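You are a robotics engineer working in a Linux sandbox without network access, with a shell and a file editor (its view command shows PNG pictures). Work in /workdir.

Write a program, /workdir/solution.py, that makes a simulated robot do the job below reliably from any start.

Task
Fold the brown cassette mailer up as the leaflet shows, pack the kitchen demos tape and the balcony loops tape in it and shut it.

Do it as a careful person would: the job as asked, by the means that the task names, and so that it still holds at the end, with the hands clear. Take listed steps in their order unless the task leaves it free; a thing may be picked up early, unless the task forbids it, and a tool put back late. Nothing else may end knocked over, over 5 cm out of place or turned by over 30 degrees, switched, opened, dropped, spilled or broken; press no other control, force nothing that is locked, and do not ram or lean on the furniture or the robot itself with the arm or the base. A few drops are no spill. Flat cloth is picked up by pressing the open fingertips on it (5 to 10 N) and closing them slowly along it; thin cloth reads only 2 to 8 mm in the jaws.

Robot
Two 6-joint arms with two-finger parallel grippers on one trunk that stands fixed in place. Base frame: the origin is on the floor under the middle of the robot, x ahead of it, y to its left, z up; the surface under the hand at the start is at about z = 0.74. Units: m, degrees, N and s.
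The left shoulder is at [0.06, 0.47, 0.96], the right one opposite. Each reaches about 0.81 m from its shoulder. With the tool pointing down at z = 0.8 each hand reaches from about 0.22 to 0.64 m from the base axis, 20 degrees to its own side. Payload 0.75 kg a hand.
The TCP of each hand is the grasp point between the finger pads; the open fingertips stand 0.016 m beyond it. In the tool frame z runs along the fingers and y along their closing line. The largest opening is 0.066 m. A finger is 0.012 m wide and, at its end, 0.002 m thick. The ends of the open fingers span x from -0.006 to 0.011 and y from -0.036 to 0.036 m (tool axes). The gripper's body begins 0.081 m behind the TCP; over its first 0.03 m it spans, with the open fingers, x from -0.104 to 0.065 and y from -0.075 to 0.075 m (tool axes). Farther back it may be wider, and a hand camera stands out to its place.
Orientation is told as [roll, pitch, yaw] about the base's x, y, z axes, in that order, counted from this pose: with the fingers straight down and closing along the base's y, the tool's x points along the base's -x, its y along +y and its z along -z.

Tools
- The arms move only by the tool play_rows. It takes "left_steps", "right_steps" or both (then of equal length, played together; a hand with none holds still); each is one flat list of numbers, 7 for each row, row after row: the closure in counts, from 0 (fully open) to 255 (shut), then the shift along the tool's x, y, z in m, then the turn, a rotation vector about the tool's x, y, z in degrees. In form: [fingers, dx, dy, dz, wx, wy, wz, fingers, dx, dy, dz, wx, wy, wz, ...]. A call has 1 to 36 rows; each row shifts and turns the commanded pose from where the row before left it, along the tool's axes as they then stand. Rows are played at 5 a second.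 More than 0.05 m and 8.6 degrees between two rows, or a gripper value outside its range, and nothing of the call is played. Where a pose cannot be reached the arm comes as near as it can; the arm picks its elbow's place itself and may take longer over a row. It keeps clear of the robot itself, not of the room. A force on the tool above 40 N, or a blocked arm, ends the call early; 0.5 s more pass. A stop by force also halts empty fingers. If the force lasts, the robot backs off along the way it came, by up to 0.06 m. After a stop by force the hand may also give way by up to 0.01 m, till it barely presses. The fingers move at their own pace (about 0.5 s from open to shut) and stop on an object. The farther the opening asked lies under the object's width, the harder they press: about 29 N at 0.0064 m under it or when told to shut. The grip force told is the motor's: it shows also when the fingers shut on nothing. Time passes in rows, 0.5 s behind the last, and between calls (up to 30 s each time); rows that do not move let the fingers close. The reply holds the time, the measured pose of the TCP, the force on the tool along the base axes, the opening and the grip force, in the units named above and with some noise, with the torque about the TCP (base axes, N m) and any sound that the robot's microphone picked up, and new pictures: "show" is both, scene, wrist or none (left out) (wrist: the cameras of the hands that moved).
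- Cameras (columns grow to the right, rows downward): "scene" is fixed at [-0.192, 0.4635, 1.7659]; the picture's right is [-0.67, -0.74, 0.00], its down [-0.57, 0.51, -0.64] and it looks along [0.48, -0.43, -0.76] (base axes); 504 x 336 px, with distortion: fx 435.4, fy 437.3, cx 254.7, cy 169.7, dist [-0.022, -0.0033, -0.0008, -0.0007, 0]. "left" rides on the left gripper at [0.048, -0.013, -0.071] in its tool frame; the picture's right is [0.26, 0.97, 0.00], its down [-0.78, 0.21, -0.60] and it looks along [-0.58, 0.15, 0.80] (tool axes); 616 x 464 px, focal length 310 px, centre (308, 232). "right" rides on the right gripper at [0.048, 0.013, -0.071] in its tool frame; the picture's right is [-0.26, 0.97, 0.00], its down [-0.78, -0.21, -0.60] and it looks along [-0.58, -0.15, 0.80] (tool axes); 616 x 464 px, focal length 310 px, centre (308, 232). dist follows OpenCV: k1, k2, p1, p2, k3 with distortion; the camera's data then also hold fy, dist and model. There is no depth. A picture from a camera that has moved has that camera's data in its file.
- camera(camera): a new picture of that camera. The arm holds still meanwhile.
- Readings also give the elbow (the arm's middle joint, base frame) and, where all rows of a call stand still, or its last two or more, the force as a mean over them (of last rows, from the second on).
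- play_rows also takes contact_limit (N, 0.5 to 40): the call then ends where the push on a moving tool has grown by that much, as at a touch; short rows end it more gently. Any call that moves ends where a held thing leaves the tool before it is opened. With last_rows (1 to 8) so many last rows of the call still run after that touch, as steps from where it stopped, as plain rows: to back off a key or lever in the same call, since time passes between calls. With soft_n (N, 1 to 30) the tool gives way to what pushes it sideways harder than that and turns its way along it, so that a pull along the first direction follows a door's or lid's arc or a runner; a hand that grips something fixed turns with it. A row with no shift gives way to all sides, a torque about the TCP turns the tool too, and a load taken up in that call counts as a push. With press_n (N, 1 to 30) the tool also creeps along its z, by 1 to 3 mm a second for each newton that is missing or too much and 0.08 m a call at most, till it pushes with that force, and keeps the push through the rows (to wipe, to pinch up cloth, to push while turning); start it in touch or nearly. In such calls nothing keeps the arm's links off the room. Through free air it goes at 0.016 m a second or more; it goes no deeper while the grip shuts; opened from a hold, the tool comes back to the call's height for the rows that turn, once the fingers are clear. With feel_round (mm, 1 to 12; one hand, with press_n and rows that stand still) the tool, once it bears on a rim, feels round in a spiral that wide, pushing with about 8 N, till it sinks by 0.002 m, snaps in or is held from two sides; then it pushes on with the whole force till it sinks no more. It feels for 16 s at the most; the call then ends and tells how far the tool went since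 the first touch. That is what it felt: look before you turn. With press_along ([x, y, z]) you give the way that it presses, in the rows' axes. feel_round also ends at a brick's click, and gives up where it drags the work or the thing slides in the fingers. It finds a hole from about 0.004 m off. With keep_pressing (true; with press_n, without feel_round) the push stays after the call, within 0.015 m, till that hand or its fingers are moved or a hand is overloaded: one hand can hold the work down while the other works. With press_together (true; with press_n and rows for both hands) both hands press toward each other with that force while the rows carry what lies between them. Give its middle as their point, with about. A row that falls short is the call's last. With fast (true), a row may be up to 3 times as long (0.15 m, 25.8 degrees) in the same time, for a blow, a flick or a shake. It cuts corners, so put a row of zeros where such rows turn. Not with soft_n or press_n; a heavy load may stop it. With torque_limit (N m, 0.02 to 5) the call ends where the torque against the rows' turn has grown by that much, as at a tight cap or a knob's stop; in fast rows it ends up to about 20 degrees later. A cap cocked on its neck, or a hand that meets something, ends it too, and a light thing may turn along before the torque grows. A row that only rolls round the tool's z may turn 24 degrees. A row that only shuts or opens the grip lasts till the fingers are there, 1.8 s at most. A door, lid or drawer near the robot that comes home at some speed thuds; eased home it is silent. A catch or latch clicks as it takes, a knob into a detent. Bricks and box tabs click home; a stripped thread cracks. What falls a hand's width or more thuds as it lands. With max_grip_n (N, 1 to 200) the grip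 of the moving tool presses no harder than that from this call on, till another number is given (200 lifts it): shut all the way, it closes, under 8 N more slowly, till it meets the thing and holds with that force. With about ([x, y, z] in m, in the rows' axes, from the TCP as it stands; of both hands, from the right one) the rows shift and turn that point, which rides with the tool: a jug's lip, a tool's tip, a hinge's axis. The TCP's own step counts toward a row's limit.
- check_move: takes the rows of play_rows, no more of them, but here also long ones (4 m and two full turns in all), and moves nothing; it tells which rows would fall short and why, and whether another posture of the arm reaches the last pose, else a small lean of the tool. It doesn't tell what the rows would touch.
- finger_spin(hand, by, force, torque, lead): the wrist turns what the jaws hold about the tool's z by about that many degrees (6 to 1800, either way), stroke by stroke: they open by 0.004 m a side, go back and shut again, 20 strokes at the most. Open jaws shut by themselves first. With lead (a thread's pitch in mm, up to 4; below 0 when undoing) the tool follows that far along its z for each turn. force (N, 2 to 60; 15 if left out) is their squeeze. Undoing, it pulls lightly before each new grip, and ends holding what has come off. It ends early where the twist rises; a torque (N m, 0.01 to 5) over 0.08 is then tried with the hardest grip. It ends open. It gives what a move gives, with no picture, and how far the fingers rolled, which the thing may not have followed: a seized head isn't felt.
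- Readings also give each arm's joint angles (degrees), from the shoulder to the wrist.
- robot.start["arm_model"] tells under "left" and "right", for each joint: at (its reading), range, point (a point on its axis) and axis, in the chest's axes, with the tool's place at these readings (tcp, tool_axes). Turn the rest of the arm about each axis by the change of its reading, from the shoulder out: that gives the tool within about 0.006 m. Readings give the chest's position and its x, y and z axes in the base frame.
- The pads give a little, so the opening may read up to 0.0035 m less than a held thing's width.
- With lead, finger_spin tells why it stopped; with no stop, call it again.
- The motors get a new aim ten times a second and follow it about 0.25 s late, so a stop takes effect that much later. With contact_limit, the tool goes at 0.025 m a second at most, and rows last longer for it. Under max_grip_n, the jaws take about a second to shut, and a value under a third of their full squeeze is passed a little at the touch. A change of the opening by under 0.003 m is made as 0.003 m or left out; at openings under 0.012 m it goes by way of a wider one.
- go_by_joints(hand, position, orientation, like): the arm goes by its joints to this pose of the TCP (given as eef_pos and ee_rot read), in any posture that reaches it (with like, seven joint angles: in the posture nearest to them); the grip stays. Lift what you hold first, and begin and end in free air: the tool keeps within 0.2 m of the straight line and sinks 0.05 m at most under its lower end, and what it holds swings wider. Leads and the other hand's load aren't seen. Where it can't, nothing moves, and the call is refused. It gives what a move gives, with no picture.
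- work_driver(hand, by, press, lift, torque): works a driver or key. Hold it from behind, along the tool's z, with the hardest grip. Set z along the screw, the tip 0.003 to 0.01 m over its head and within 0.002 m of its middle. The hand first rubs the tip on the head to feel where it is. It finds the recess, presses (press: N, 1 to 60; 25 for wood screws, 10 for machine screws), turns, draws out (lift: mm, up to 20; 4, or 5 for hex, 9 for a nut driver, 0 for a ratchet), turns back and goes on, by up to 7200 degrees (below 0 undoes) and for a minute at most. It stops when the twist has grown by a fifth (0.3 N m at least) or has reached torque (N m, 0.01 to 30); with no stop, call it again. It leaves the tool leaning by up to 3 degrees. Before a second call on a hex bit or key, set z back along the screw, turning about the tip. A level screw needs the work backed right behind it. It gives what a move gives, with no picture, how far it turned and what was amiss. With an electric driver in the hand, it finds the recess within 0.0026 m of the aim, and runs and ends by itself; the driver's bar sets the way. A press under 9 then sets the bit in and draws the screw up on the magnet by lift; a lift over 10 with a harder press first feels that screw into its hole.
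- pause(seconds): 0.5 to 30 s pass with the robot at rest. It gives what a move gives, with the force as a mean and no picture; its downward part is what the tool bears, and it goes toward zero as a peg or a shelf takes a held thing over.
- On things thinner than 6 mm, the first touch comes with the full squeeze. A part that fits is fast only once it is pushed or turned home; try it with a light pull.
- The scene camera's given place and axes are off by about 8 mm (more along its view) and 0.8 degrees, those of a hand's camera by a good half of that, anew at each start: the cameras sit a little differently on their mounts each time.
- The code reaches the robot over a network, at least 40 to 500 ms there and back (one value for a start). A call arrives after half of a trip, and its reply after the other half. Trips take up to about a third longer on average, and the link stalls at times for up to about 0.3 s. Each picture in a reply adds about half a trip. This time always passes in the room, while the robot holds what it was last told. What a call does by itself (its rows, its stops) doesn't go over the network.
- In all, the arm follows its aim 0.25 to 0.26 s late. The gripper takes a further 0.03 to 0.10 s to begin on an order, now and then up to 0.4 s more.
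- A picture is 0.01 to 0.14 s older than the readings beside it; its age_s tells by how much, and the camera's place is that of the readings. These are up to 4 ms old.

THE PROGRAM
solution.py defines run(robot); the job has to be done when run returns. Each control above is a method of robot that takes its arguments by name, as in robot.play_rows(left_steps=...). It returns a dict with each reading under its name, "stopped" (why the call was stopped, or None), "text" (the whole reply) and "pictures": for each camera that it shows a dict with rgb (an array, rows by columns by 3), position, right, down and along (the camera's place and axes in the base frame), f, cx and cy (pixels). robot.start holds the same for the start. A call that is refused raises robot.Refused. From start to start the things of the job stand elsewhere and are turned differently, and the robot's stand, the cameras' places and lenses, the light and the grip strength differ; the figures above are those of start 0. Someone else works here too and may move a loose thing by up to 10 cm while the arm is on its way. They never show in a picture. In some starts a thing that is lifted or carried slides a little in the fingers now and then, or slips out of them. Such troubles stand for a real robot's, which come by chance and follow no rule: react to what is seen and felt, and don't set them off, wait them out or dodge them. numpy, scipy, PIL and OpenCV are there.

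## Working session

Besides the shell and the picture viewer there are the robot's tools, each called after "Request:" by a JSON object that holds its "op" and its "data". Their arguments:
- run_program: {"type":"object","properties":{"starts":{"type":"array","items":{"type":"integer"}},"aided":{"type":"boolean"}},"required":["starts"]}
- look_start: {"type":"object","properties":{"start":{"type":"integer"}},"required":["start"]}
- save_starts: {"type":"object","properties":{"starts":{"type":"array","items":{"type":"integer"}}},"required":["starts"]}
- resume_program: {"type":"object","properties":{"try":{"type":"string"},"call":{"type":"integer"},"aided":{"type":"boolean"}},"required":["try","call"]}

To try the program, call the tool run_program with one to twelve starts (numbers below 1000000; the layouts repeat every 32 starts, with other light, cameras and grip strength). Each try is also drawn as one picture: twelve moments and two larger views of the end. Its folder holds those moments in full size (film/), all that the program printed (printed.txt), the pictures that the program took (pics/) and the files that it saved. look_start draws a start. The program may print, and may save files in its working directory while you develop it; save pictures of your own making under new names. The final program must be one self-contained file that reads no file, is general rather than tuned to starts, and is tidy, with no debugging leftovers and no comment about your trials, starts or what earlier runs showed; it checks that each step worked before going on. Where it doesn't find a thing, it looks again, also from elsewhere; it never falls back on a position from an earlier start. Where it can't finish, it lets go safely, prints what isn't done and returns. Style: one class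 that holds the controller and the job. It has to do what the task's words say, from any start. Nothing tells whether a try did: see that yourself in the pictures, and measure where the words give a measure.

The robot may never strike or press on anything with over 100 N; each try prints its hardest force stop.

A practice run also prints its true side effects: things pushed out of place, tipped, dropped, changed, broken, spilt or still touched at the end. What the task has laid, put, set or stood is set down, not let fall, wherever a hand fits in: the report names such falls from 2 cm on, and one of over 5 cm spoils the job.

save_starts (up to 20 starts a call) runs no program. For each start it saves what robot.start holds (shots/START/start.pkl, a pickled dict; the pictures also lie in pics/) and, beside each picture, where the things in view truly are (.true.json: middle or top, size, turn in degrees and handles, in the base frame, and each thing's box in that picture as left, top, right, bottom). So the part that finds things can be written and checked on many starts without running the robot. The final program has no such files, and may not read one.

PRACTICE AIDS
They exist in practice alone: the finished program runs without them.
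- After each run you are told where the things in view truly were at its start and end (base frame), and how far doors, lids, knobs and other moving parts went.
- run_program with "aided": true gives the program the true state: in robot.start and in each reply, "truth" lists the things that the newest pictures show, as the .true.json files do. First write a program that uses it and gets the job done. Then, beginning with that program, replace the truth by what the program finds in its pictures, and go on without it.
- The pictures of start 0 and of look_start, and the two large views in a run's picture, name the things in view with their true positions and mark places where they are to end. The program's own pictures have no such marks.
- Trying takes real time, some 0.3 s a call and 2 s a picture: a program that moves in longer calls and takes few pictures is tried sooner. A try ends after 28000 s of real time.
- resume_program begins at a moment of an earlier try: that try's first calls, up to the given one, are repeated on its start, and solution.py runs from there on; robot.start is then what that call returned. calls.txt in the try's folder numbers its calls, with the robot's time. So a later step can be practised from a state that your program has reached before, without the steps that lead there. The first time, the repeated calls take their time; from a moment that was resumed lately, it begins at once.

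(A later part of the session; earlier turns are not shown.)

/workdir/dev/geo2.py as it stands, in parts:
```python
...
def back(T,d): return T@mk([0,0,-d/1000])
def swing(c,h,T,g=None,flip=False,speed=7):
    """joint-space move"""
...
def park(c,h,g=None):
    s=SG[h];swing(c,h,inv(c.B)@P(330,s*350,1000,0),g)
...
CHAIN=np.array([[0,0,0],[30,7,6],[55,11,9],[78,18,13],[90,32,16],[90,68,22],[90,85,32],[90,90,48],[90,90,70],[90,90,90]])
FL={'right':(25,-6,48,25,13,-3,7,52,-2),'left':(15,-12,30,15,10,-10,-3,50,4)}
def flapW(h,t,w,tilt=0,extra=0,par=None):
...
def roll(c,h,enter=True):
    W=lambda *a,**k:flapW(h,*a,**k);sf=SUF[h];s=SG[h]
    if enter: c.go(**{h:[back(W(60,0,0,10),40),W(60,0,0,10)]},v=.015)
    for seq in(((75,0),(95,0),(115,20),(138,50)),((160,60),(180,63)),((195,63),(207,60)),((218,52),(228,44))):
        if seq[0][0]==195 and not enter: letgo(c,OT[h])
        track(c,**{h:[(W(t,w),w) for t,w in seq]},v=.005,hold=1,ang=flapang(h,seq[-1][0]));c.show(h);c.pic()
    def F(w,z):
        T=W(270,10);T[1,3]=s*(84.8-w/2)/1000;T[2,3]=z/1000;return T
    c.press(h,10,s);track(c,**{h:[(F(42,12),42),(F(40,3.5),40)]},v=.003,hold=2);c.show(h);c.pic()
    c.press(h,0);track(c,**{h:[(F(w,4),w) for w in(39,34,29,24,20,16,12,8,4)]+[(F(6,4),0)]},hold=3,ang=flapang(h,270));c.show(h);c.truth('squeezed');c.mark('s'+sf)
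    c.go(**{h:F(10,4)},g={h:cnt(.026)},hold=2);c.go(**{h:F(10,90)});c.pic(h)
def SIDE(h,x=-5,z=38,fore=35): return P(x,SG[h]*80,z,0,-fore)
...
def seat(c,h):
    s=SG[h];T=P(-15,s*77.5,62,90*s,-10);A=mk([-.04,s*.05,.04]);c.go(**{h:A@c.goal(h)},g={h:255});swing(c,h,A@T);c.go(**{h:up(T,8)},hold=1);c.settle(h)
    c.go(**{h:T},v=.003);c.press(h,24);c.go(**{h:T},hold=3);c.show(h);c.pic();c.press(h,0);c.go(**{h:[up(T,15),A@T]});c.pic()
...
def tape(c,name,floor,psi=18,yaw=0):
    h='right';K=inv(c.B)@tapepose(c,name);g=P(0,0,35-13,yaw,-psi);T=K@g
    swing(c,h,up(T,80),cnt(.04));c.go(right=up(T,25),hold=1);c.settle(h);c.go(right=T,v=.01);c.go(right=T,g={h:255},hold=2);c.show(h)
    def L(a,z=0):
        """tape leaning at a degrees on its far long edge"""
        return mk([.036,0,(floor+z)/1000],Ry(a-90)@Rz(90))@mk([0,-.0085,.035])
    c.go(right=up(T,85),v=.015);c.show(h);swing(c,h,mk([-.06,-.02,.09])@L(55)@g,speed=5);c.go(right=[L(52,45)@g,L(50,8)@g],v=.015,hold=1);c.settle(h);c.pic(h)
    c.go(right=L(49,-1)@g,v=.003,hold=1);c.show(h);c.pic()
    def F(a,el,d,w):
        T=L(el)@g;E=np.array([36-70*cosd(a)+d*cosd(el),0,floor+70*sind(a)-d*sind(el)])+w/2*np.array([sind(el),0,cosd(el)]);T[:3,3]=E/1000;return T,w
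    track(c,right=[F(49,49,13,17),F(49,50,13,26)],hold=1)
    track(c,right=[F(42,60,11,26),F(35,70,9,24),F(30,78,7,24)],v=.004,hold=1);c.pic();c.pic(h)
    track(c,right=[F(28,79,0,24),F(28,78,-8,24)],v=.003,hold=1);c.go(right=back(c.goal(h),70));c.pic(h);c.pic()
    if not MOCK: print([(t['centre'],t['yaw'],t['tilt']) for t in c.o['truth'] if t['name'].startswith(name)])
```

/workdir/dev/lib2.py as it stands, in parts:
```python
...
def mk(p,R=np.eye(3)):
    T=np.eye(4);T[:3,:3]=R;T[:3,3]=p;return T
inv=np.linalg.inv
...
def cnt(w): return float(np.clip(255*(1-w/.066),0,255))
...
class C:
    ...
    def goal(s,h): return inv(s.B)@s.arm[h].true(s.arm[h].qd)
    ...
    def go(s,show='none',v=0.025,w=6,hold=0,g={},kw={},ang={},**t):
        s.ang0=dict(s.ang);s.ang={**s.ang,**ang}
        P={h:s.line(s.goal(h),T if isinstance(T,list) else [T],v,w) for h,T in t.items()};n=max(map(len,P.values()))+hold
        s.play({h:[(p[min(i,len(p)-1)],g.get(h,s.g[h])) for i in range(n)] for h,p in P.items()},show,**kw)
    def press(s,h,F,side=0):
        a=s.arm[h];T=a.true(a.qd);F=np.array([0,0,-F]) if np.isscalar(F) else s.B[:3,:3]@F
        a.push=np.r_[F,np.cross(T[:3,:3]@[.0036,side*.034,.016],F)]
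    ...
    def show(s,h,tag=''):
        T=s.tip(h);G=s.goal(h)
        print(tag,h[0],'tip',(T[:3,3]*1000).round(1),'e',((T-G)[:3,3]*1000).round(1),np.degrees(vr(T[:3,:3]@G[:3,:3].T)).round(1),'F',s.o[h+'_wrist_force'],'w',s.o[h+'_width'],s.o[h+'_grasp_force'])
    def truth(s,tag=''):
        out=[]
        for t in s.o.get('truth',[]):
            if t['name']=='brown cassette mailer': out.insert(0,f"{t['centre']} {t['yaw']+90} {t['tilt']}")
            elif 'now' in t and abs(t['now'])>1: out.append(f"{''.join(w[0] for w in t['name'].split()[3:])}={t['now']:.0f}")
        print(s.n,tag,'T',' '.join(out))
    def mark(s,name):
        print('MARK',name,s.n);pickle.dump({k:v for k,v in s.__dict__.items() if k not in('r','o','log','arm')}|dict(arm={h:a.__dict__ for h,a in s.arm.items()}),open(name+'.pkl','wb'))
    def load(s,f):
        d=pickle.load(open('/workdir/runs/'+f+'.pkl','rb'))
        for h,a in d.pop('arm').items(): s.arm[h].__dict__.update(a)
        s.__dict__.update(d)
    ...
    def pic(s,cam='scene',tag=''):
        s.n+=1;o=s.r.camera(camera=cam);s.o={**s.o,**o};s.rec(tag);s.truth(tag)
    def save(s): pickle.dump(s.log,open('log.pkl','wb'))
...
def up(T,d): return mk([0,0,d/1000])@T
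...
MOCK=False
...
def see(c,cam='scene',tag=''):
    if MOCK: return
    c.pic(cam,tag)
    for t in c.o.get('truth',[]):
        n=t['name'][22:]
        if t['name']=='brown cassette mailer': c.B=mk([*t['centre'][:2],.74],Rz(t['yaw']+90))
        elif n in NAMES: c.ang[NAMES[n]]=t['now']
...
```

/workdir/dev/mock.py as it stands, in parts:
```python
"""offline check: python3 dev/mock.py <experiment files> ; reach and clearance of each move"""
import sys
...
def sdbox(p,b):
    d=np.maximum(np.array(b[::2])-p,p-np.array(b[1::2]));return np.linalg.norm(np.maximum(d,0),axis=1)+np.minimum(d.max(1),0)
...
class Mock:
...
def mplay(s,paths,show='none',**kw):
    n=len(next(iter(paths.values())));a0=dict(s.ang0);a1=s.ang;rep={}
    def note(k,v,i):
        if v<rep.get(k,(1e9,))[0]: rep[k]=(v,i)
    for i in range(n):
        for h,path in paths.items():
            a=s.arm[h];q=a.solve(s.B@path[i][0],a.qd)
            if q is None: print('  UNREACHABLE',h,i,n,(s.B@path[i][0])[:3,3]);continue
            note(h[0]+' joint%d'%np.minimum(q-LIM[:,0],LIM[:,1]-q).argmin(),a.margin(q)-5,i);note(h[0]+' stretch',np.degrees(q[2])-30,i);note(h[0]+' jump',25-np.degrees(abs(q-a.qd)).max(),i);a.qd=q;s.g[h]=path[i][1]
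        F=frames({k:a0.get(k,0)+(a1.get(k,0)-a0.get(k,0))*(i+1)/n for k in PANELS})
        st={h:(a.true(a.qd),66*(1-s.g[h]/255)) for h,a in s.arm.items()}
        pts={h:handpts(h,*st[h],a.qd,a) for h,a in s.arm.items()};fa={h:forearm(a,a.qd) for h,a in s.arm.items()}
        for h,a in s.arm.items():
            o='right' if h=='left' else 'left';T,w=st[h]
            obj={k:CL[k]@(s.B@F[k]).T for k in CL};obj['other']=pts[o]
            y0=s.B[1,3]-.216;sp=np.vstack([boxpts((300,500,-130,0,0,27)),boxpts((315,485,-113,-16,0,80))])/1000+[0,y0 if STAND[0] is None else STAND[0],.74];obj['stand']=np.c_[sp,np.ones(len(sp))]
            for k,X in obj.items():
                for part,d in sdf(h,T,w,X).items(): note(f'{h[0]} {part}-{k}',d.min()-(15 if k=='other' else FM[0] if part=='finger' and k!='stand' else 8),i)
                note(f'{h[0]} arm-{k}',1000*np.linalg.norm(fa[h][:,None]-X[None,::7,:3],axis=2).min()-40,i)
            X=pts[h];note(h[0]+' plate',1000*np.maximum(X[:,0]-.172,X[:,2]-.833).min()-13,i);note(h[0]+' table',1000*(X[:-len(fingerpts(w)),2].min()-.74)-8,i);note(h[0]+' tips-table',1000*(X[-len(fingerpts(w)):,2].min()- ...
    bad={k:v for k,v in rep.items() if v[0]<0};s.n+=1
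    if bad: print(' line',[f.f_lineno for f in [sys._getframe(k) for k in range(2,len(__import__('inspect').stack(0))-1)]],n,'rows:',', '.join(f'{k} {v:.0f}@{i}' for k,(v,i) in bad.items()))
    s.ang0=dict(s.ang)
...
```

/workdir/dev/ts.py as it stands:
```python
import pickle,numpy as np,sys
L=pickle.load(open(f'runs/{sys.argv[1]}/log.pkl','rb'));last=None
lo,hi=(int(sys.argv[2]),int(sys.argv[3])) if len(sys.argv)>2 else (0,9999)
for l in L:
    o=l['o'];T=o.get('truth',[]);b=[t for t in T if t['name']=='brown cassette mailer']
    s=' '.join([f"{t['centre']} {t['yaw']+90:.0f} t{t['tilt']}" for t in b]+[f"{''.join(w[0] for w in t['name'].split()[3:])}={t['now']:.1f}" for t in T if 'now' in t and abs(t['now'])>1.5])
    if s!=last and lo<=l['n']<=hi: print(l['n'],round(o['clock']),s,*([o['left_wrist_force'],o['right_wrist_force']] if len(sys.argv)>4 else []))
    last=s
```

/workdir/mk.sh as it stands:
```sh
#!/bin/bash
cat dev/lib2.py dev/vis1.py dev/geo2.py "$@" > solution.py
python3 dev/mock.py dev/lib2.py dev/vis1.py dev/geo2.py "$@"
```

```bash
cd /workdir; head -5 runs/040_start2/printed.txt | cut -c1-200; python3 dev/ts.py 040_start2 273 302 | cut -c1-140; ls runs/040_start2/film
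```

```text
 l tip [-13.2  77.8  62. ] e [1.8 0.3 0. ] [-0.4 -0.2  0.1] F [4.8, -3.6, 25.3] w 0.0 22.9
282  T [0.365, 0.115, 0.742] -9.0 0 lwt=70 liw=108 low=90 lfe=90 lbe=90 fw=90 rwt=94 bw=88 row=90
284  T [0.362, 0.119, 0.741] -8.0 0 lwt=70 lfe=90 rwt=94 low=90 liw=109 row=90 riw=86 lbe=90 rbe=89 fw=90
286  T [0.362, 0.119, 0.741] -8.0 0 rwt=94 row=90 riw=86 rbe=89 fw=90 bw=88 lwt=70 liw=109
MARK a 286
273 884 [0.365, 0.115, 0.741] -9 t0 rwt=93.5 row=89.5 riw=85.8 rbe=89.4 fw=89.9 bw=87.9 lwt=69.6 lfe=89.5
275 894 [0.365, 0.115, 0.741] -9 t0 lwt=69.6 rwt=93.5 lfe=89.5 low=89.8 liw=109.2 row=89.5 riw=85.8 lbe=89.5 rbe=89.4 fw=89.9
276 895 [0.365, 0.115, 0.741] -9 t0 lwt=69.6 liw=109.2 lfe=89.5 low=89.8 lbe=89.5 rwt=93.5 fw=89.9 row=89.5 riw=85.8
277 896 [0.365, 0.115, 0.741] -9 t0 lwt=69.6 liw=109.2 low=89.8 lfe=89.5 lbe=89.5 rwt=93.5 fw=89.9 row=89.5 bw=87.9
280 900 [0.365, 0.115, 0.741] -9 t0 lwt=69.5 liw=109.1 low=89.9 lfe=89.5 lbe=89.5 fw=89.9 rwt=93.5 row=89.5 bw=87.9
281 901 [0.365, 0.115, 0.742] -9 t0 lwt=70.1 liw=108.5 low=89.8 lfe=89.5 lbe=89.5 fw=89.9 rwt=93.5 bw=87.9 row=89.5
283 903 [0.362, 0.119, 0.741] -8 t0 lwt=69.6 lfe=89.5 rwt=93.5 low=89.8 liw=109.0 row=89.5 riw=85.8 lbe=89.5 rbe=89.4 fw=89.9
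285 907 [0.362, 0.119, 0.741] -8 t0 rwt=93.5 row=89.5 riw=85.8 rbe=89.4 fw=89.9 bw=87.9 lwt=69.6 liw=109.0
287 910 [0.362, 0.119, 0.741] -8 t0 lwt=69.6 lfe=89.5 low=89.8 liw=109.0 lbe=89.5 rwt=93.5
288 911 [0.362, 0.119, 0.741] -8 t0 lwt=69.6 lfe=89.5 low=89.8 liw=109.0 lbe=89.5 rbe=89.4
292 916 [0.362, 0.119, 0.741] -8 t0 lwt=69.6 lfe=89.5 low=89.8 liw=109.0 rbe=89.4 lbe=89.5
293 918 [0.362, 0.119, 0.741] -8 t0 lwt=69.6 lfe=89.5 low=89.8 liw=109.0 lbe=89.5 rwt=93.5
294 923 [0.305, 0.245, 0.741] -36 t0 l=2.3 rwt=93.5 rbe=89.4 row=89.5 riw=85.8 bw=89.1 lwt=69.5 fw=89.9 lbe=89.5
295 926 [0.306, 0.248, 0.745] -37 t4 rlw=7.2 l=11.8 rbe=89.4 rwt=93.5 bw=89.1 riw=85.8 row=89.5 lbe=89.5 lwt=69.5 fw=89.9
296 927 [0.311, 0.245, 0.764] -36 t25 rlw=10.6 l=47.2 rwt=95.9 rbe=89.4 riw=84.4 row=89.4 bw=88.3 fw=89.9 llw=-8.2 lwt=69.8 lbe=89.5
297 928 [0.318, 0.242, 0.772] -38 t37 rlw=-4.6 rwt=96.1 rbe=89.4 l=67.3 riw=84.2 row=89.3 bw=88.6 fw=89.9 lwt=70.1 llw=-28.5 lbe=89.5
298 929 [0.327, 0.235, 0.785] -38 t54 rlw=-21.7 rwt=96.7 rbe=89.4 riw=83.6 row=89.3 l=90.8 bw=88.4 fw=89.9 lwt=70.0 llw=-43.2 liw=108.4
299 930 [0.323, 0.237, 0.786] -38 t50 rlw=-22.1 rwt=96.6 rbe=89.4 riw=83.7 row=89.3 l=91.0 bw=88.3 fw=90.0 lwt=70.0 llw=-43.2 lbe=89.5
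300 930 [0.323, 0.237, 0.786] -38 t49 rlw=-22.1 rwt=96.6 riw=83.7 row=89.3 l=91.0 bw=88.2 fw=90.0 lwt=70.0 llw=-43.2 lbe=89.5 liw=108.3
301 932 [0.321, 0.239, 0.786] -37 t48 rlw=-21.7 rwt=96.7 riw=83.5 row=89.3 l=91.2 bw=88.0 fw=90.0 lwt=70.0 llw=-43.2 lbe=89.5 liw=108.2
302 932 [0.321, 0.24, 0.786] -37 t48 rlw=-21.8 row=89.3 l=91.3 bw=88.0 fw=90.0 lwt=70.0 llw=-43.2 lbe=89.5 liw=108.2 low=89.7 lfe=89.5
00_814s.png
01_857s.png
02_882s.png
03_902s.png
04_904s.png
05_907s.png
06_937s.png
07_941s.png
08_966s.png
09_970s.png
10_974s.png
11_974s.png
```

View /workdir/runs/040_start2/film.png

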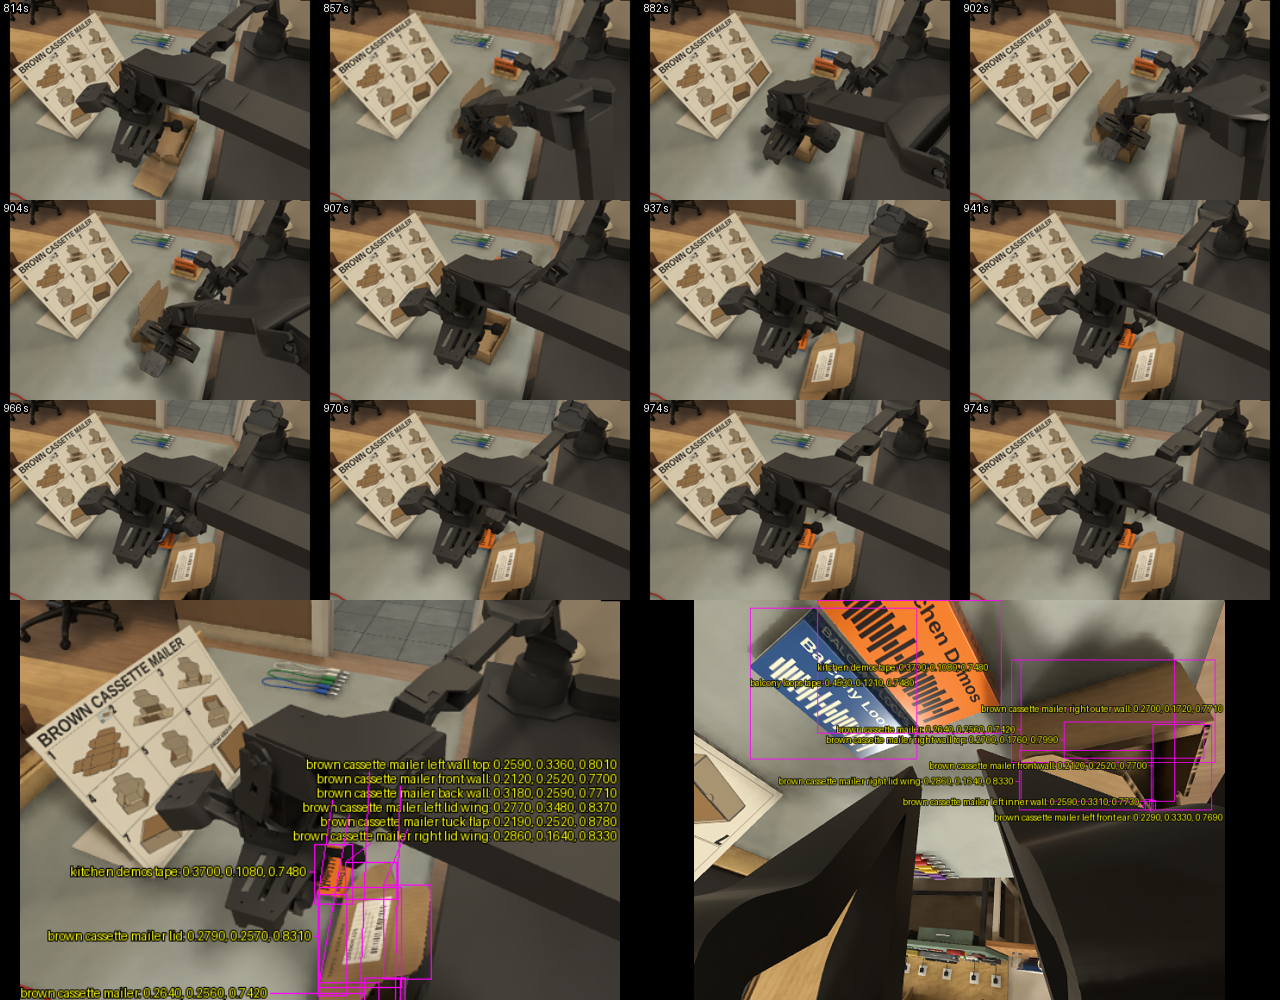

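```bash
cd /workdir; cat > dev/e23.py <<'E'
def run(robot):
    c=C(robot);c.load('039_start2/sL');h='left'
    try:
        T=c.goal(h)
        for N in(14,9,6):
            c.go(left=T,hold=8,kw=dict(max_grip_n=N));c.show(h);c.truth(str(N))
        c.go(left=T,g={h:cnt(.016)},hold=3);c.truth('open');c.go(left=up(T,14));c.go(left=up(T,14),g={h:255},hold=6,kw=dict(max_grip_n=11));c.show(h);c.truth('regrip')
        c.press(h,26);c.go(left=T,v=.003,hold=3);c.show(h);c.truth('slid');c.press(h,0);c.go(left=T,g={h:cnt(.02)},hold=3,kw=dict(max_grip_n=200));c.go(left=up(T,90));see(c)
        seat(c,h);park(c,h);see(c);c.mark('a')
    finally: c.save()
E
./mk.sh dev/e23.py | wc -l
```

```text
9
```

Request:
{"op": "resume_program", "data": {"try": "039_start2", "call": 256, "aided": true}}

```text
start 2: the program ran to its end; ended at 909 s after 24 calls; force stops 0; side effects: none; picture: runs/041_start2/film.png
truly, at the start (base frame, m): brown cassette mailer middle [0.336, 0.035, 0.741], turned -94.0 degrees; kitchen demos tape middle [0.395, -0.265, 0.784], turned -97.0 degrees; brown cassette mailer inside top [0.34, 0.035, 0.743], turned -94.0 degrees; balcony loops tape middle [0.386, -0.344, 0.784], turned -97.0 degrees; tape stand middle [0.39, -0.304, 0.753], turned -97.0 degrees; brown cassette mailer front wall middle [0.255, 0.041, 0.741], turned to 0.0 degrees (shut 90.0, open 0.0); brown cassette mailer right inner wall middle [0.324, -0.141, 0.741], turned to 0.0 degrees (shut 90.0, open 0.0); brown cassette mailer right front ear middle [0.249, -0.062, 0.741], turned to -0.0 degrees (shut 90.0, open 0.0); brown cassette mailer right wall top middle [0.326, -0.109, 0.741], turned to 0.0 degrees (shut 90.0, open 0.0); brown cassette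 mailer right outer wall middle [0.328, -0.077, 0.741], turned to -0.0 degrees (shut 90.0, open 0.0); brown cassette mailer back wall middle [0.417, 0.03, 0.741], turned to -0.0 degrees (shut 90.0, open 0.0); brown cassette mailer left front ear middle [0.263, 0.144, 0.741], turned to -0.0 degrees (shut 90.0, open 0.0); brown cassette mailer right back ear middle [0.409, -0.073, 0.741], turned to 0.0 degrees (shut 90.0, open 0.0); brown cassette mailer left outer wall middle [0.344, 0.148, 0.741], turned to -0.0 degrees (shut 90.0, open 0.0); brown cassette mailer left wall top middle [0.346, 0.18, 0.741], turned to 0.0 degrees (shut 90.0, open 0.0); brown cassette mailer left back ear middle [0.423, 0.133, 0.741], turned to 0.0 degrees (shut 90.0, open 0.0)
truly, at the end (base frame, m): brown cassette mailer middle [0.364, 0.116, 0.741], turned -98.0 degrees; kitchen demos tape middle [0.395, -0.265, 0.784], turned -97.0 degrees; brown cassette mailer inside top [0.368, 0.116, 0.743], turned -98.0 degrees; balcony loops tape middle [0.386, -0.344, 0.784], turned -97.0 degrees; brown cassette mailer right wall top middle [0.354, 0.037, 0.799], turned to 93.4 degrees (shut 90.0, open 0.0); brown cassette mailer right outer wall middle [0.353, 0.034, 0.771], turned to 89.5 degrees (shut 90.0, open 0.0); brown cassette mailer right lid wing middle [0.405, 0.017, 0.851], turned to 0.0 degrees (shut 90.0, open 0.0); brown cassette mailer right inner wall middle [0.354, 0.041, 0.771], turned to 85.8 degrees (shut 90.0, open 0.0); brown cassette mailer front wall middle [0.312, 0.124, 0.77], turned to 89.8 degrees (shut 90.0, open 0.0); brown cassette mailer lid middle [0.418, 0.109, 0.85], turned to -0.2 degrees (shut 90.0, open 0.0); brown cassette mailer tuck flap middle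 [0.419, 0.109, 0.927], turned to -0.0 degrees (shut 90.0, open 0.0); brown cassette mailer back wall middle [0.417, 0.109, 0.771], turned to 89.3 degrees (shut 90.0, open 0.0); brown cassette mailer left lid wing middle [0.431, 0.201, 0.851], turned to 0.1 degrees (shut 90.0, open 0.0); brown cassette mailer left wall top middle [0.375, 0.196, 0.8], turned to 89.8 degrees (shut 90.0, open 0.0); brown cassette mailer left front ear middle [0.346, 0.2, 0.769], turned to 89.4 degrees (shut 90.0, open 0.0); brown cassette mailer left inner wall middle [0.375, 0.192, 0.771], turned to 89.5 degrees (shut 90.0, open 0.0)
truly, parts that move: brown cassette mailer front wall turns from 90 (shut) to 0 (open) degrees: 0 at the start, 0 to 90.2 on the way, 89.8 at the end; brown cassette mailer right inner wall turns from 90 (shut) to 0 (open) degrees: 0 at the start, 0 to 85.8 on the way, 85.8 at the end; brown cassette mailer right front ear turns from 90 (shut) to 0 (open) degrees: -0 at the start, -0 to -0 on the way, -0 at the end; brown cassette mailer right wall top turns from 90 (shut) to 0 (open) degrees: 0 at the start, 0 to 95 on the way, 93.4 at the end; brown cassette mailer right outer wall turns from 90 (shut) to 0 (open) degrees: -0 at the start, -0 to 90 on the way, 89.5 at the end; brown cassette mailer back wall turns from 90 (shut) to 0 (open) degrees: -0 at the start, -0 to 89.3 on the way, 89.3 at the end; brown cassette mailer left front ear turns from 90 (shut) to 0 (open) degrees: -0 at the start, -0 to 90 on the way, 89.4 at the end; brown cassette mailer right back ear turns from 90 (shut) to 0 (open) degrees: 0 at the start, 0 to 89.6 on the way, 89.4 at the end
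 l tip [-12.   81.3   3.6] e [ 0.4 -0.5 -0.4] [ 0.1  0.1 -0.3] F [1.1, -1.1, 0.5] w 0.0083 22.4
257 14 T [0.366, 0.113, 0.742] -9.0 0 lfe=90 low=90 liw=110 lwt=70 lbe=90 fw=90 rwt=94 bw=88 row=90 riw=86 rbe=89
 l tip [-11.8  81.1   3.8] e [ 0.6 -0.7 -0.2] [ 0.1  0.  -0.3] F [1.7, -1.1, 0.0] w 0.0083 22.7
258 9 T [0.366, 0.112, 0.742] -9.0 0 lfe=90 low=90 liw=110 lwt=70 lbe=90 fw=90 rwt=94 bw=88 row=90 riw=86 rbe=89
 l tip [-12.   80.9   3.9] e [ 0.4 -0.9 -0.1] [ 0.1  0.  -0.3] F [1.4, 0.0, -0.4] w 0.0083 22.9
259 6 T [0.366, 0.112, 0.742] -9.0 0 lfe=90 low=90 liw=110 lwt=70 lbe=90 fw=90 rwt=94 bw=88 row=90 riw=86 rbe=89
260 open T [0.367, 0.113, 0.741] -9.0 0 lfe=90 low=90 liw=109 lwt=70 lbe=90 fw=90 rwt=94 bw=88 row=90 riw=86 rbe=89
 l tip [-11.2  80.3  19. ] e [ 1.2 -1.5  1. ] [ 0.1 -0.3  0.1] F [0.6, -0.9, -0.5] w 0.0086 11.4
262 regrip T [0.369, 0.111, 0.742] -8.0 0 lfe=90 liw=108 low=90 lwt=72 lbe=90 fw=90 rwt=94 bw=88 row=90 riw=86
NOTE 263 heard click, click
 l tip [-13.5  80.7   2.8] e [-1.1 -1.1 -1.2] [-0.1 -0.2  0.3] F [3.1, -3.1, 16.5] w 0.0088 12.0
263 slid T [0.367, 0.112, 0.741] -8.0 0 lfe=90 low=90 liw=99 lwt=81 lbe=90 fw=90 rwt=93 bw=89 row=90 riw=86 rbe=89
266  T [0.367, 0.112, 0.741] -8.0 0 lwt=81 liw=98 low=90 lfe=90 lbe=90 rwt=93 row=90 fw=90 riw=86
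 l tip [-14.6  79.4  60.2] e [ 0.4  1.9 -1.8] [0.1 0.1 0.4] F [3.1, -2.1, 17.4] w 0.0 25.6
276  T [0.367, 0.112, 0.744] -8.0 2 lwt=90 lfe=90 liw=90 low=90 lbe=89 fw=90 rwt=93 row=90 bw=89 riw=86
278  T [0.364, 0.116, 0.741] -8.0 0 lwt=90 rwt=93 lfe=89 low=90 liw=90 row=90 riw=86 lbe=89 rbe=89 fw=90
280  T [0.364, 0.116, 0.741] -8.0 0 rwt=93 row=90 riw=86 rbe=89 fw=90 bw=89 lwt=90 lfe=89
MARK a 280
```

```bash
cd /workdir; python3 - <<'E'
s=open('dev/geo2.py').read()
s=s.replace("""c.go(**{h:F(10,4)},g={h:cnt(.026)},hold=2);c.go(**{h:F(10,90)});c.pic(h)""","""c.go(**{h:F(10,4)},g={h:cnt(.016)},hold=2);c.go(**{h:F(10,18)});c.go(**{h:F(10,18)},g={h:255},hold=6,kw=dict(max_grip_n=11))
    c.press(h,26);c.go(**{h:F(10,4)},v=.003,hold=3);c.show(h);c.truth('slid');c.press(h,0);c.go(**{h:F(10,4)},g={h:cnt(.022)},hold=3,kw=dict(max_grip_n=200));c.go(**{h:F(10,90)})""")
s=s.replace("'left':(15,-12,30,15,10,-10,-3,50,4)","'left':(15,-12,30,15,10,-10,-3,50,0)").replace("'right':(25,-6,48,25,13,-3,7,52,-2)","'right':(25,-6,48,25,13,-3,7,52,0)")
s=s.replace("swing(c,h,mk([-.06,-.02,.09])@L(55)@g,speed=5);c.go(right=[L(52,45)@g,","swing(c,h,mk([-.05,-.24,.11])@L(58)@g,speed=5);c.go(right=[mk([-.04,-.1,.09])@L(55)@g,mk([-.02,0,.075])@L(53)@g,L(52,45)@g,")
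s=s.replace("c.go(right=T,g={h:255},hold=2);c.show(h)\n    def L","c.go(right=T,g={h:255},hold=2);c.show(h);c.held=inv(g)\n    def L").replace("c.go(right=L(49,-1)@g,v=.003,hold=1);","c.go(right=L(49,-1)@g,v=.003,hold=1);c.held=None;")
s=s.replace("c.go(right=back(c.goal(h),70));c.pic(h);c.pic()\n    if not MOCK","c.go(right=[back(c.goal(h),60),mk([-.05,-.02,.03])@back(c.goal(h),80)]);c.pic(h);c.pic();c.go(right=mk([0,-.18,0])@c.goal(h))\n    if not MOCK")
open('dev/geo2.py','w').write(s)
s=open('dev/mock.py').read()
s=s.replace("            X=pts[h];note(h[0]+' plate'","""            if h=='right' and getattr(s,'held',None) is not None:
                for k,X in obj.items(): note('tape-'+k,sdbox((X@inv(T@s.held).T)[:,:3]*1000,(-54.5,54.5,-8.5,8.5,-35,35)).min()-(1 if k!='flap' and k[:4]!='wing' else 10),i)
            X=pts[h];note(h[0]+' plate'""")
open('dev/mock.py','w').write(s)
E
cat > dev/e22.py <<'E'
def run(robot):
    c=C(robot);c.load('041_start2/a')
    try:
        tape(c,'kitchen',3);c.mark('b');tape(c,'balcony',20);c.mark('c')
    finally: c.save()
E
./mk.sh dev/e22.py | cut -c1-170
```

```text
 line [176, 4] 5 rows: tape-base -0@3
 line [180, 4] 9 rows: r rail-lid -1@7
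 line [181, 4] 6 rows: r rail-lid -0@0
 line [180, 4] 9 rows: r rail-lid -0@7
 line [181, 4] 6 rows: r rail-lid -0@0
```

Request:
{"op": "resume_program", "data": {"try": "041_start2", "call": 280, "aided": true}}

```text
start 2: the program ran to its end; ended at 992 s after 52 calls; force stops 0; side effects: none; picture: runs/042_start2/film.png
truly, at the start (base frame, m): brown cassette mailer middle [0.336, 0.035, 0.741], turned -94.0 degrees; kitchen demos tape middle [0.395, -0.265, 0.784], turned -97.0 degrees; brown cassette mailer inside top [0.34, 0.035, 0.743], turned -94.0 degrees; balcony loops tape middle [0.386, -0.344, 0.784], turned -97.0 degrees; tape stand middle [0.39, -0.304, 0.753], turned -97.0 degrees; brown cassette mailer front wall middle [0.255, 0.041, 0.741], turned to 0.0 degrees (shut 90.0, open 0.0); brown cassette mailer right inner wall middle [0.324, -0.141, 0.741], turned to 0.0 degrees (shut 90.0, open 0.0); brown cassette mailer right front ear middle [0.249, -0.062, 0.741], turned to -0.0 degrees (shut 90.0, open 0.0); brown cassette mailer right wall top middle [0.326, -0.109, 0.741], turned to 0.0 degrees (shut 90.0, open 0.0); brown cassette mailer right outer wall middle [0.328, -0.077, 0.741], turned to -0.0 degrees (shut 90.0, open 0.0); brown cassette mailer back wall middle [0.417, 0.03, 0.741], turned to -0.0 degrees (shut 90.0, open 0.0); brown cassette mailer left front ear middle [0.263, 0.144, 0.741], turned to -0.0 degrees (shut 90.0, open 0.0); brown cassette mailer right back ear middle [0.409, -0.073, 0.741], turned to 0.0 degrees (shut 90.0, open 0.0); brown cassette mailer left outer wall middle [0.344, 0.148, 0.741], turned to -0.0 degrees (shut 90.0, open 0.0); brown cassette mailer left wall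 top middle [0.346, 0.18, 0.741], turned to 0.0 degrees (shut 90.0, open 0.0); brown cassette mailer left back ear middle [0.423, 0.133, 0.741], turned to 0.0 degrees (shut 90.0, open 0.0)
truly, at the end (base frame, m): brown cassette mailer middle [0.365, 0.116, 0.741], turned -98.0 degrees; kitchen demos tape middle [0.376, 0.113, 0.751], turned -124.0 degrees; brown cassette mailer inside top [0.369, 0.116, 0.743], turned -98.0 degrees; balcony loops tape middle [0.38, 0.112, 0.768], turned -157.0 degrees; brown cassette mailer right lid wing middle [0.405, 0.017, 0.851], turned to 0.0 degrees (shut 90.0, open 0.0); brown cassette mailer right wall top middle [0.354, 0.037, 0.799], turned to 93.4 degrees (shut 90.0, open 0.0); brown cassette mailer right outer wall middle [0.353, 0.033, 0.771], turned to 89.5 degrees (shut 90.0, open 0.0); brown cassette mailer right inner wall middle [0.354, 0.04, 0.771], turned to 85.9 degrees (shut 90.0, open 0.0); brown cassette mailer left lid wing middle [0.431, 0.201, 0.851], turned to 0.1 degrees (shut 90.0, open 0.0); brown cassette mailer tuck flap middle [0.419, 0.109, 0.927], turned to -0.0 degrees (shut 90.0, open 0.0); brown cassette mailer front wall middle [0.313, 0.123, 0.77], turned to 89.8 degrees (shut 90.0, open 0.0); brown cassette mailer lid middle [0.418, 0.109, 0.85], turned to -0.2 degrees (shut 90.0, open 0.0); brown cassette mailer left wall top middle [0.375, 0.196, 0.8], turned to 89.8 degrees (shut 90.0, open 0.0); brown cassette mailer left outer wall middle [0.376, 0.199, 0.771], turned to 89.5 degrees (shut 90.0, open 0.0); brown cassette mailer left inner wall middle [0.375, 0.192, 0.771], turned to 89.5 degrees (shut 90.0, open 0.0); brown cassette mailer back wall middle [0.417, 0.109, 0.771],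 turned to 89.4 degrees (shut 90.0, open 0.0)
truly, parts that move: brown cassette mailer front wall turns from 90 (shut) to 0 (open) degrees: 0 at the start, 0 to 89.9 on the way, 89.8 at the end; brown cassette mailer right inner wall turns from 90 (shut) to 0 (open) degrees: 0 at the start, 0 to 85.9 on the way, 85.9 at the end; brown cassette mailer right front ear turns from 90 (shut) to 0 (open) degrees: -0 at the start, -0 to -0 on the way, -0 at the end; brown cassette mailer right wall top turns from 90 (shut) to 0 (open) degrees: 0 at the start, 0 to 93.5 on the way, 93.4 at the end; brown cassette mailer right outer wall turns from 90 (shut) to 0 (open) degrees: -0 at the start, -0 to 89.5 on the way, 89.5 at the end; brown cassette mailer back wall turns from 90 (shut) to 0 (open) degrees: -0 at the start, -0 to 89.4 on the way, 89.4 at the end; brown cassette mailer left front ear turns from 90 (shut) to 0 (open) degrees: -0 at the start, -0 to 89.4 on the way, 89.4 at the end; brown cassette mailer right back ear turns from 90 (shut) to 0 (open) degrees: 0 at the start, 0 to 0 on the way, 0 at the end
 r tip [  85.2 -373.2   65.7] e [ 1.5 -0.2 -0.3] [ 0.2 -0.2 -0.2] F [2.5, 1.0, 6.4] w 0.0161 32.5
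 r tip [  82.7 -375.4  148.4] e [-1.  -2.4 -2.6] [ 0.2  0.3 -0.2] F [-0.2, 0.3, -3.8] w 0.0161 33.2
296  T [0.364, 0.116, 0.741] -8.0 0 fw=90 bw=89 rwt=93 riw=86 lwt=90 row=90 liw=90 low=90
 r tip [ 4.6  0.3 52.2] e [-0.4  0.3  1.6] [ 0.2  0.4 -0.1] F [-0.8, -2.1, 2.5] w 0.0161 33.4
298  T [0.364, 0.116, 0.741] -8.0 0 fw=90 bw=89 rwt=93 riw=86 lwt=90 liw=90 low=90
NOTE 300 stopped in row 9 (right hand) the held thing left the tool; the commanded pose is now the measured one
302  T [0.364, 0.116, 0.741] -8.0 0 fw=90 bw=89 riw=86 liw=90 lwt=90 low=90
303  T [0.364, 0.116, 0.741] -8.0 0 fw=90 bw=89 riw=86 liw=90 lwt=90 low=90
306  T [0.364, 0.116, 0.741] -8.0 0 rwt=93 fw=90 riw=86 row=90 lwt=90 bw=89 liw=90 low=90
307  T [0.364, 0.116, 0.741] -8.0 0 rwt=93 fw=90 riw=86 row=90 lwt=90 bw=89 liw=90 low=90
[([0.376, 0.113, 0.751], -10.0, 90)]
MARK b 308
 r tip [  84.5 -450.7   64.5] e [-1.3  1.8 -1.5] [0.  0.  0.4] F [0.9, -1.1, 8.7] w 0.0164 32.8
 r tip [  84.8 -454.4  148.3] e [-1.  -2.  -2.7] [-0.5 -0.1  0.1] F [-0.2, 0.1, -4.0] w 0.0161 32.8
321  T [0.364, 0.116, 0.741] -8.0 0 fw=90 rwt=93 bw=89 lwt=90 riw=86 row=90 liw=90 low=90 lfe=89
 r tip [ 5.8 -0.6 67.1] e [ 0.7 -0.6 -0.5] [-0.   0.1 -0.1] F [-0.1, -1.7, 0.9] w 0.0161 32.8
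323  T [0.364, 0.116, 0.741] -8.0 0 fw=90 bw=89 rwt=93 lwt=90 riw=86 liw=90 low=90 lfe=89
326  T [0.365, 0.116, 0.741] -8.0 0 fw=90 bw=89 riw=86 lwt=90 liw=90 lfe=89 low=90
327  T [0.365, 0.116, 0.741] -8.0 0 fw=90 bw=89 riw=86 lwt=90 liw=90 low=90
330  T [0.365, 0.116, 0.741] -8.0 0 rwt=93 fw=90 riw=86 row=90 lwt=90 bw=89 liw=90 low=90
331  T [0.365, 0.116, 0.741] -8.0 0 rwt=93 fw=90 riw=86 row=90 lwt=90 bw=89 liw=90 low=90
[([0.38, 0.112, 0.768], -157.0, 90)]
MARK c 332
```

```bash
cd /workdir; ls; ls dev; wc -l dev/*.py; cat mk.sh
```

```text
dev
geo.py
m.png
mk.sh
mont.py
pics
runs
shots
solution.py
start0
base0.py
cal.pkl
cal2.pkl
chk.py
e1.py
e10.py
e11.py
e12.py
e13.py
e14.py
e15.py
e16.py
e17.py
e18.py
e19.py
e2.py
e20.py
e21.py
e22.py
e23.py
e3.py
e4.py
e5.py
e6.py
e7.py
e8.py
e9.py
fmask.npy
geo2.py
kin.py
layouts.pkl
lib0.py
lib1.py
lib2.py
mock.py
mount.pkl
t1.py
t10.py
t11.py
t12.py
t13.py
t14.py
t15.py
t16.py
t17.py
t18.py
t19.py
t2.py
t20.py
t21.py
t22.py
t23.py
t24.py
t25.py
t26.py
t27.py
t3.py
t4.py
t5.py
t6.py
t7.py
t8.py
t9.py
ts.py
util.py
views.pkl
vis1.py
    28 dev/base0.py
    62 dev/chk.py
    18 dev/e1.py
    16 dev/e10.py
     9 dev/e11.py
    19 dev/e12.py
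    19 dev/e13.py
    21 dev/e14.py
    13 dev/e15.py
     7 dev/e16.py
     9 dev/e17.py
     5 dev/e18.py
     6 dev/e19.py
    36 dev/e2.py
     6 dev/e20.py
     6 dev/e21.py
     5 dev/e22.py
    10 dev/e23.py
    31 dev/e3.py
    18 dev/e4.py
    12 dev/e5.py
    12 dev/e6.py
    15 dev/e7.py
    16 dev/e8.py
    18 dev/e9.py
   182 dev/geo2.py
    15 dev/kin.py
    83 dev/lib0.py
   133 dev/lib1.py
   231 dev/lib2.py
    69 dev/mock.py
     9 dev/t1.py
    67 dev/t10.py
    20 dev/t11.py
    24 dev/t12.py
     8 dev/t13.py
    11 dev/t14.py
    17 dev/t15.py
    10 dev/t16.py
    22 dev/t17.py
    17 dev/t18.py
    11 dev/t19.py
    54 dev/t2.py
    15 dev/t20.py
    12 dev/t21.py
    12 dev/t22.py
    21 dev/t23.py
    15 dev/t24.py
    19 dev/t25.py
     6 dev/t26.py
    14 dev/t27.py
    35 dev/t3.py
    26 dev/t4.py
    20 dev/t5.py
     8 dev/t6.py
    14 dev/t7.py
    58 dev/t8.py
     8 dev/t9.py
     8 dev/ts.py
    20 dev/util.py
    55 dev/vis1.py
  1766 total
#!/bin/bash
cat dev/lib2.py dev/vis1.py dev/geo2.py "$@" > solution.py
python3 dev/mock.py dev/lib2.py dev/vis1.py dev/geo2.py "$@"
```

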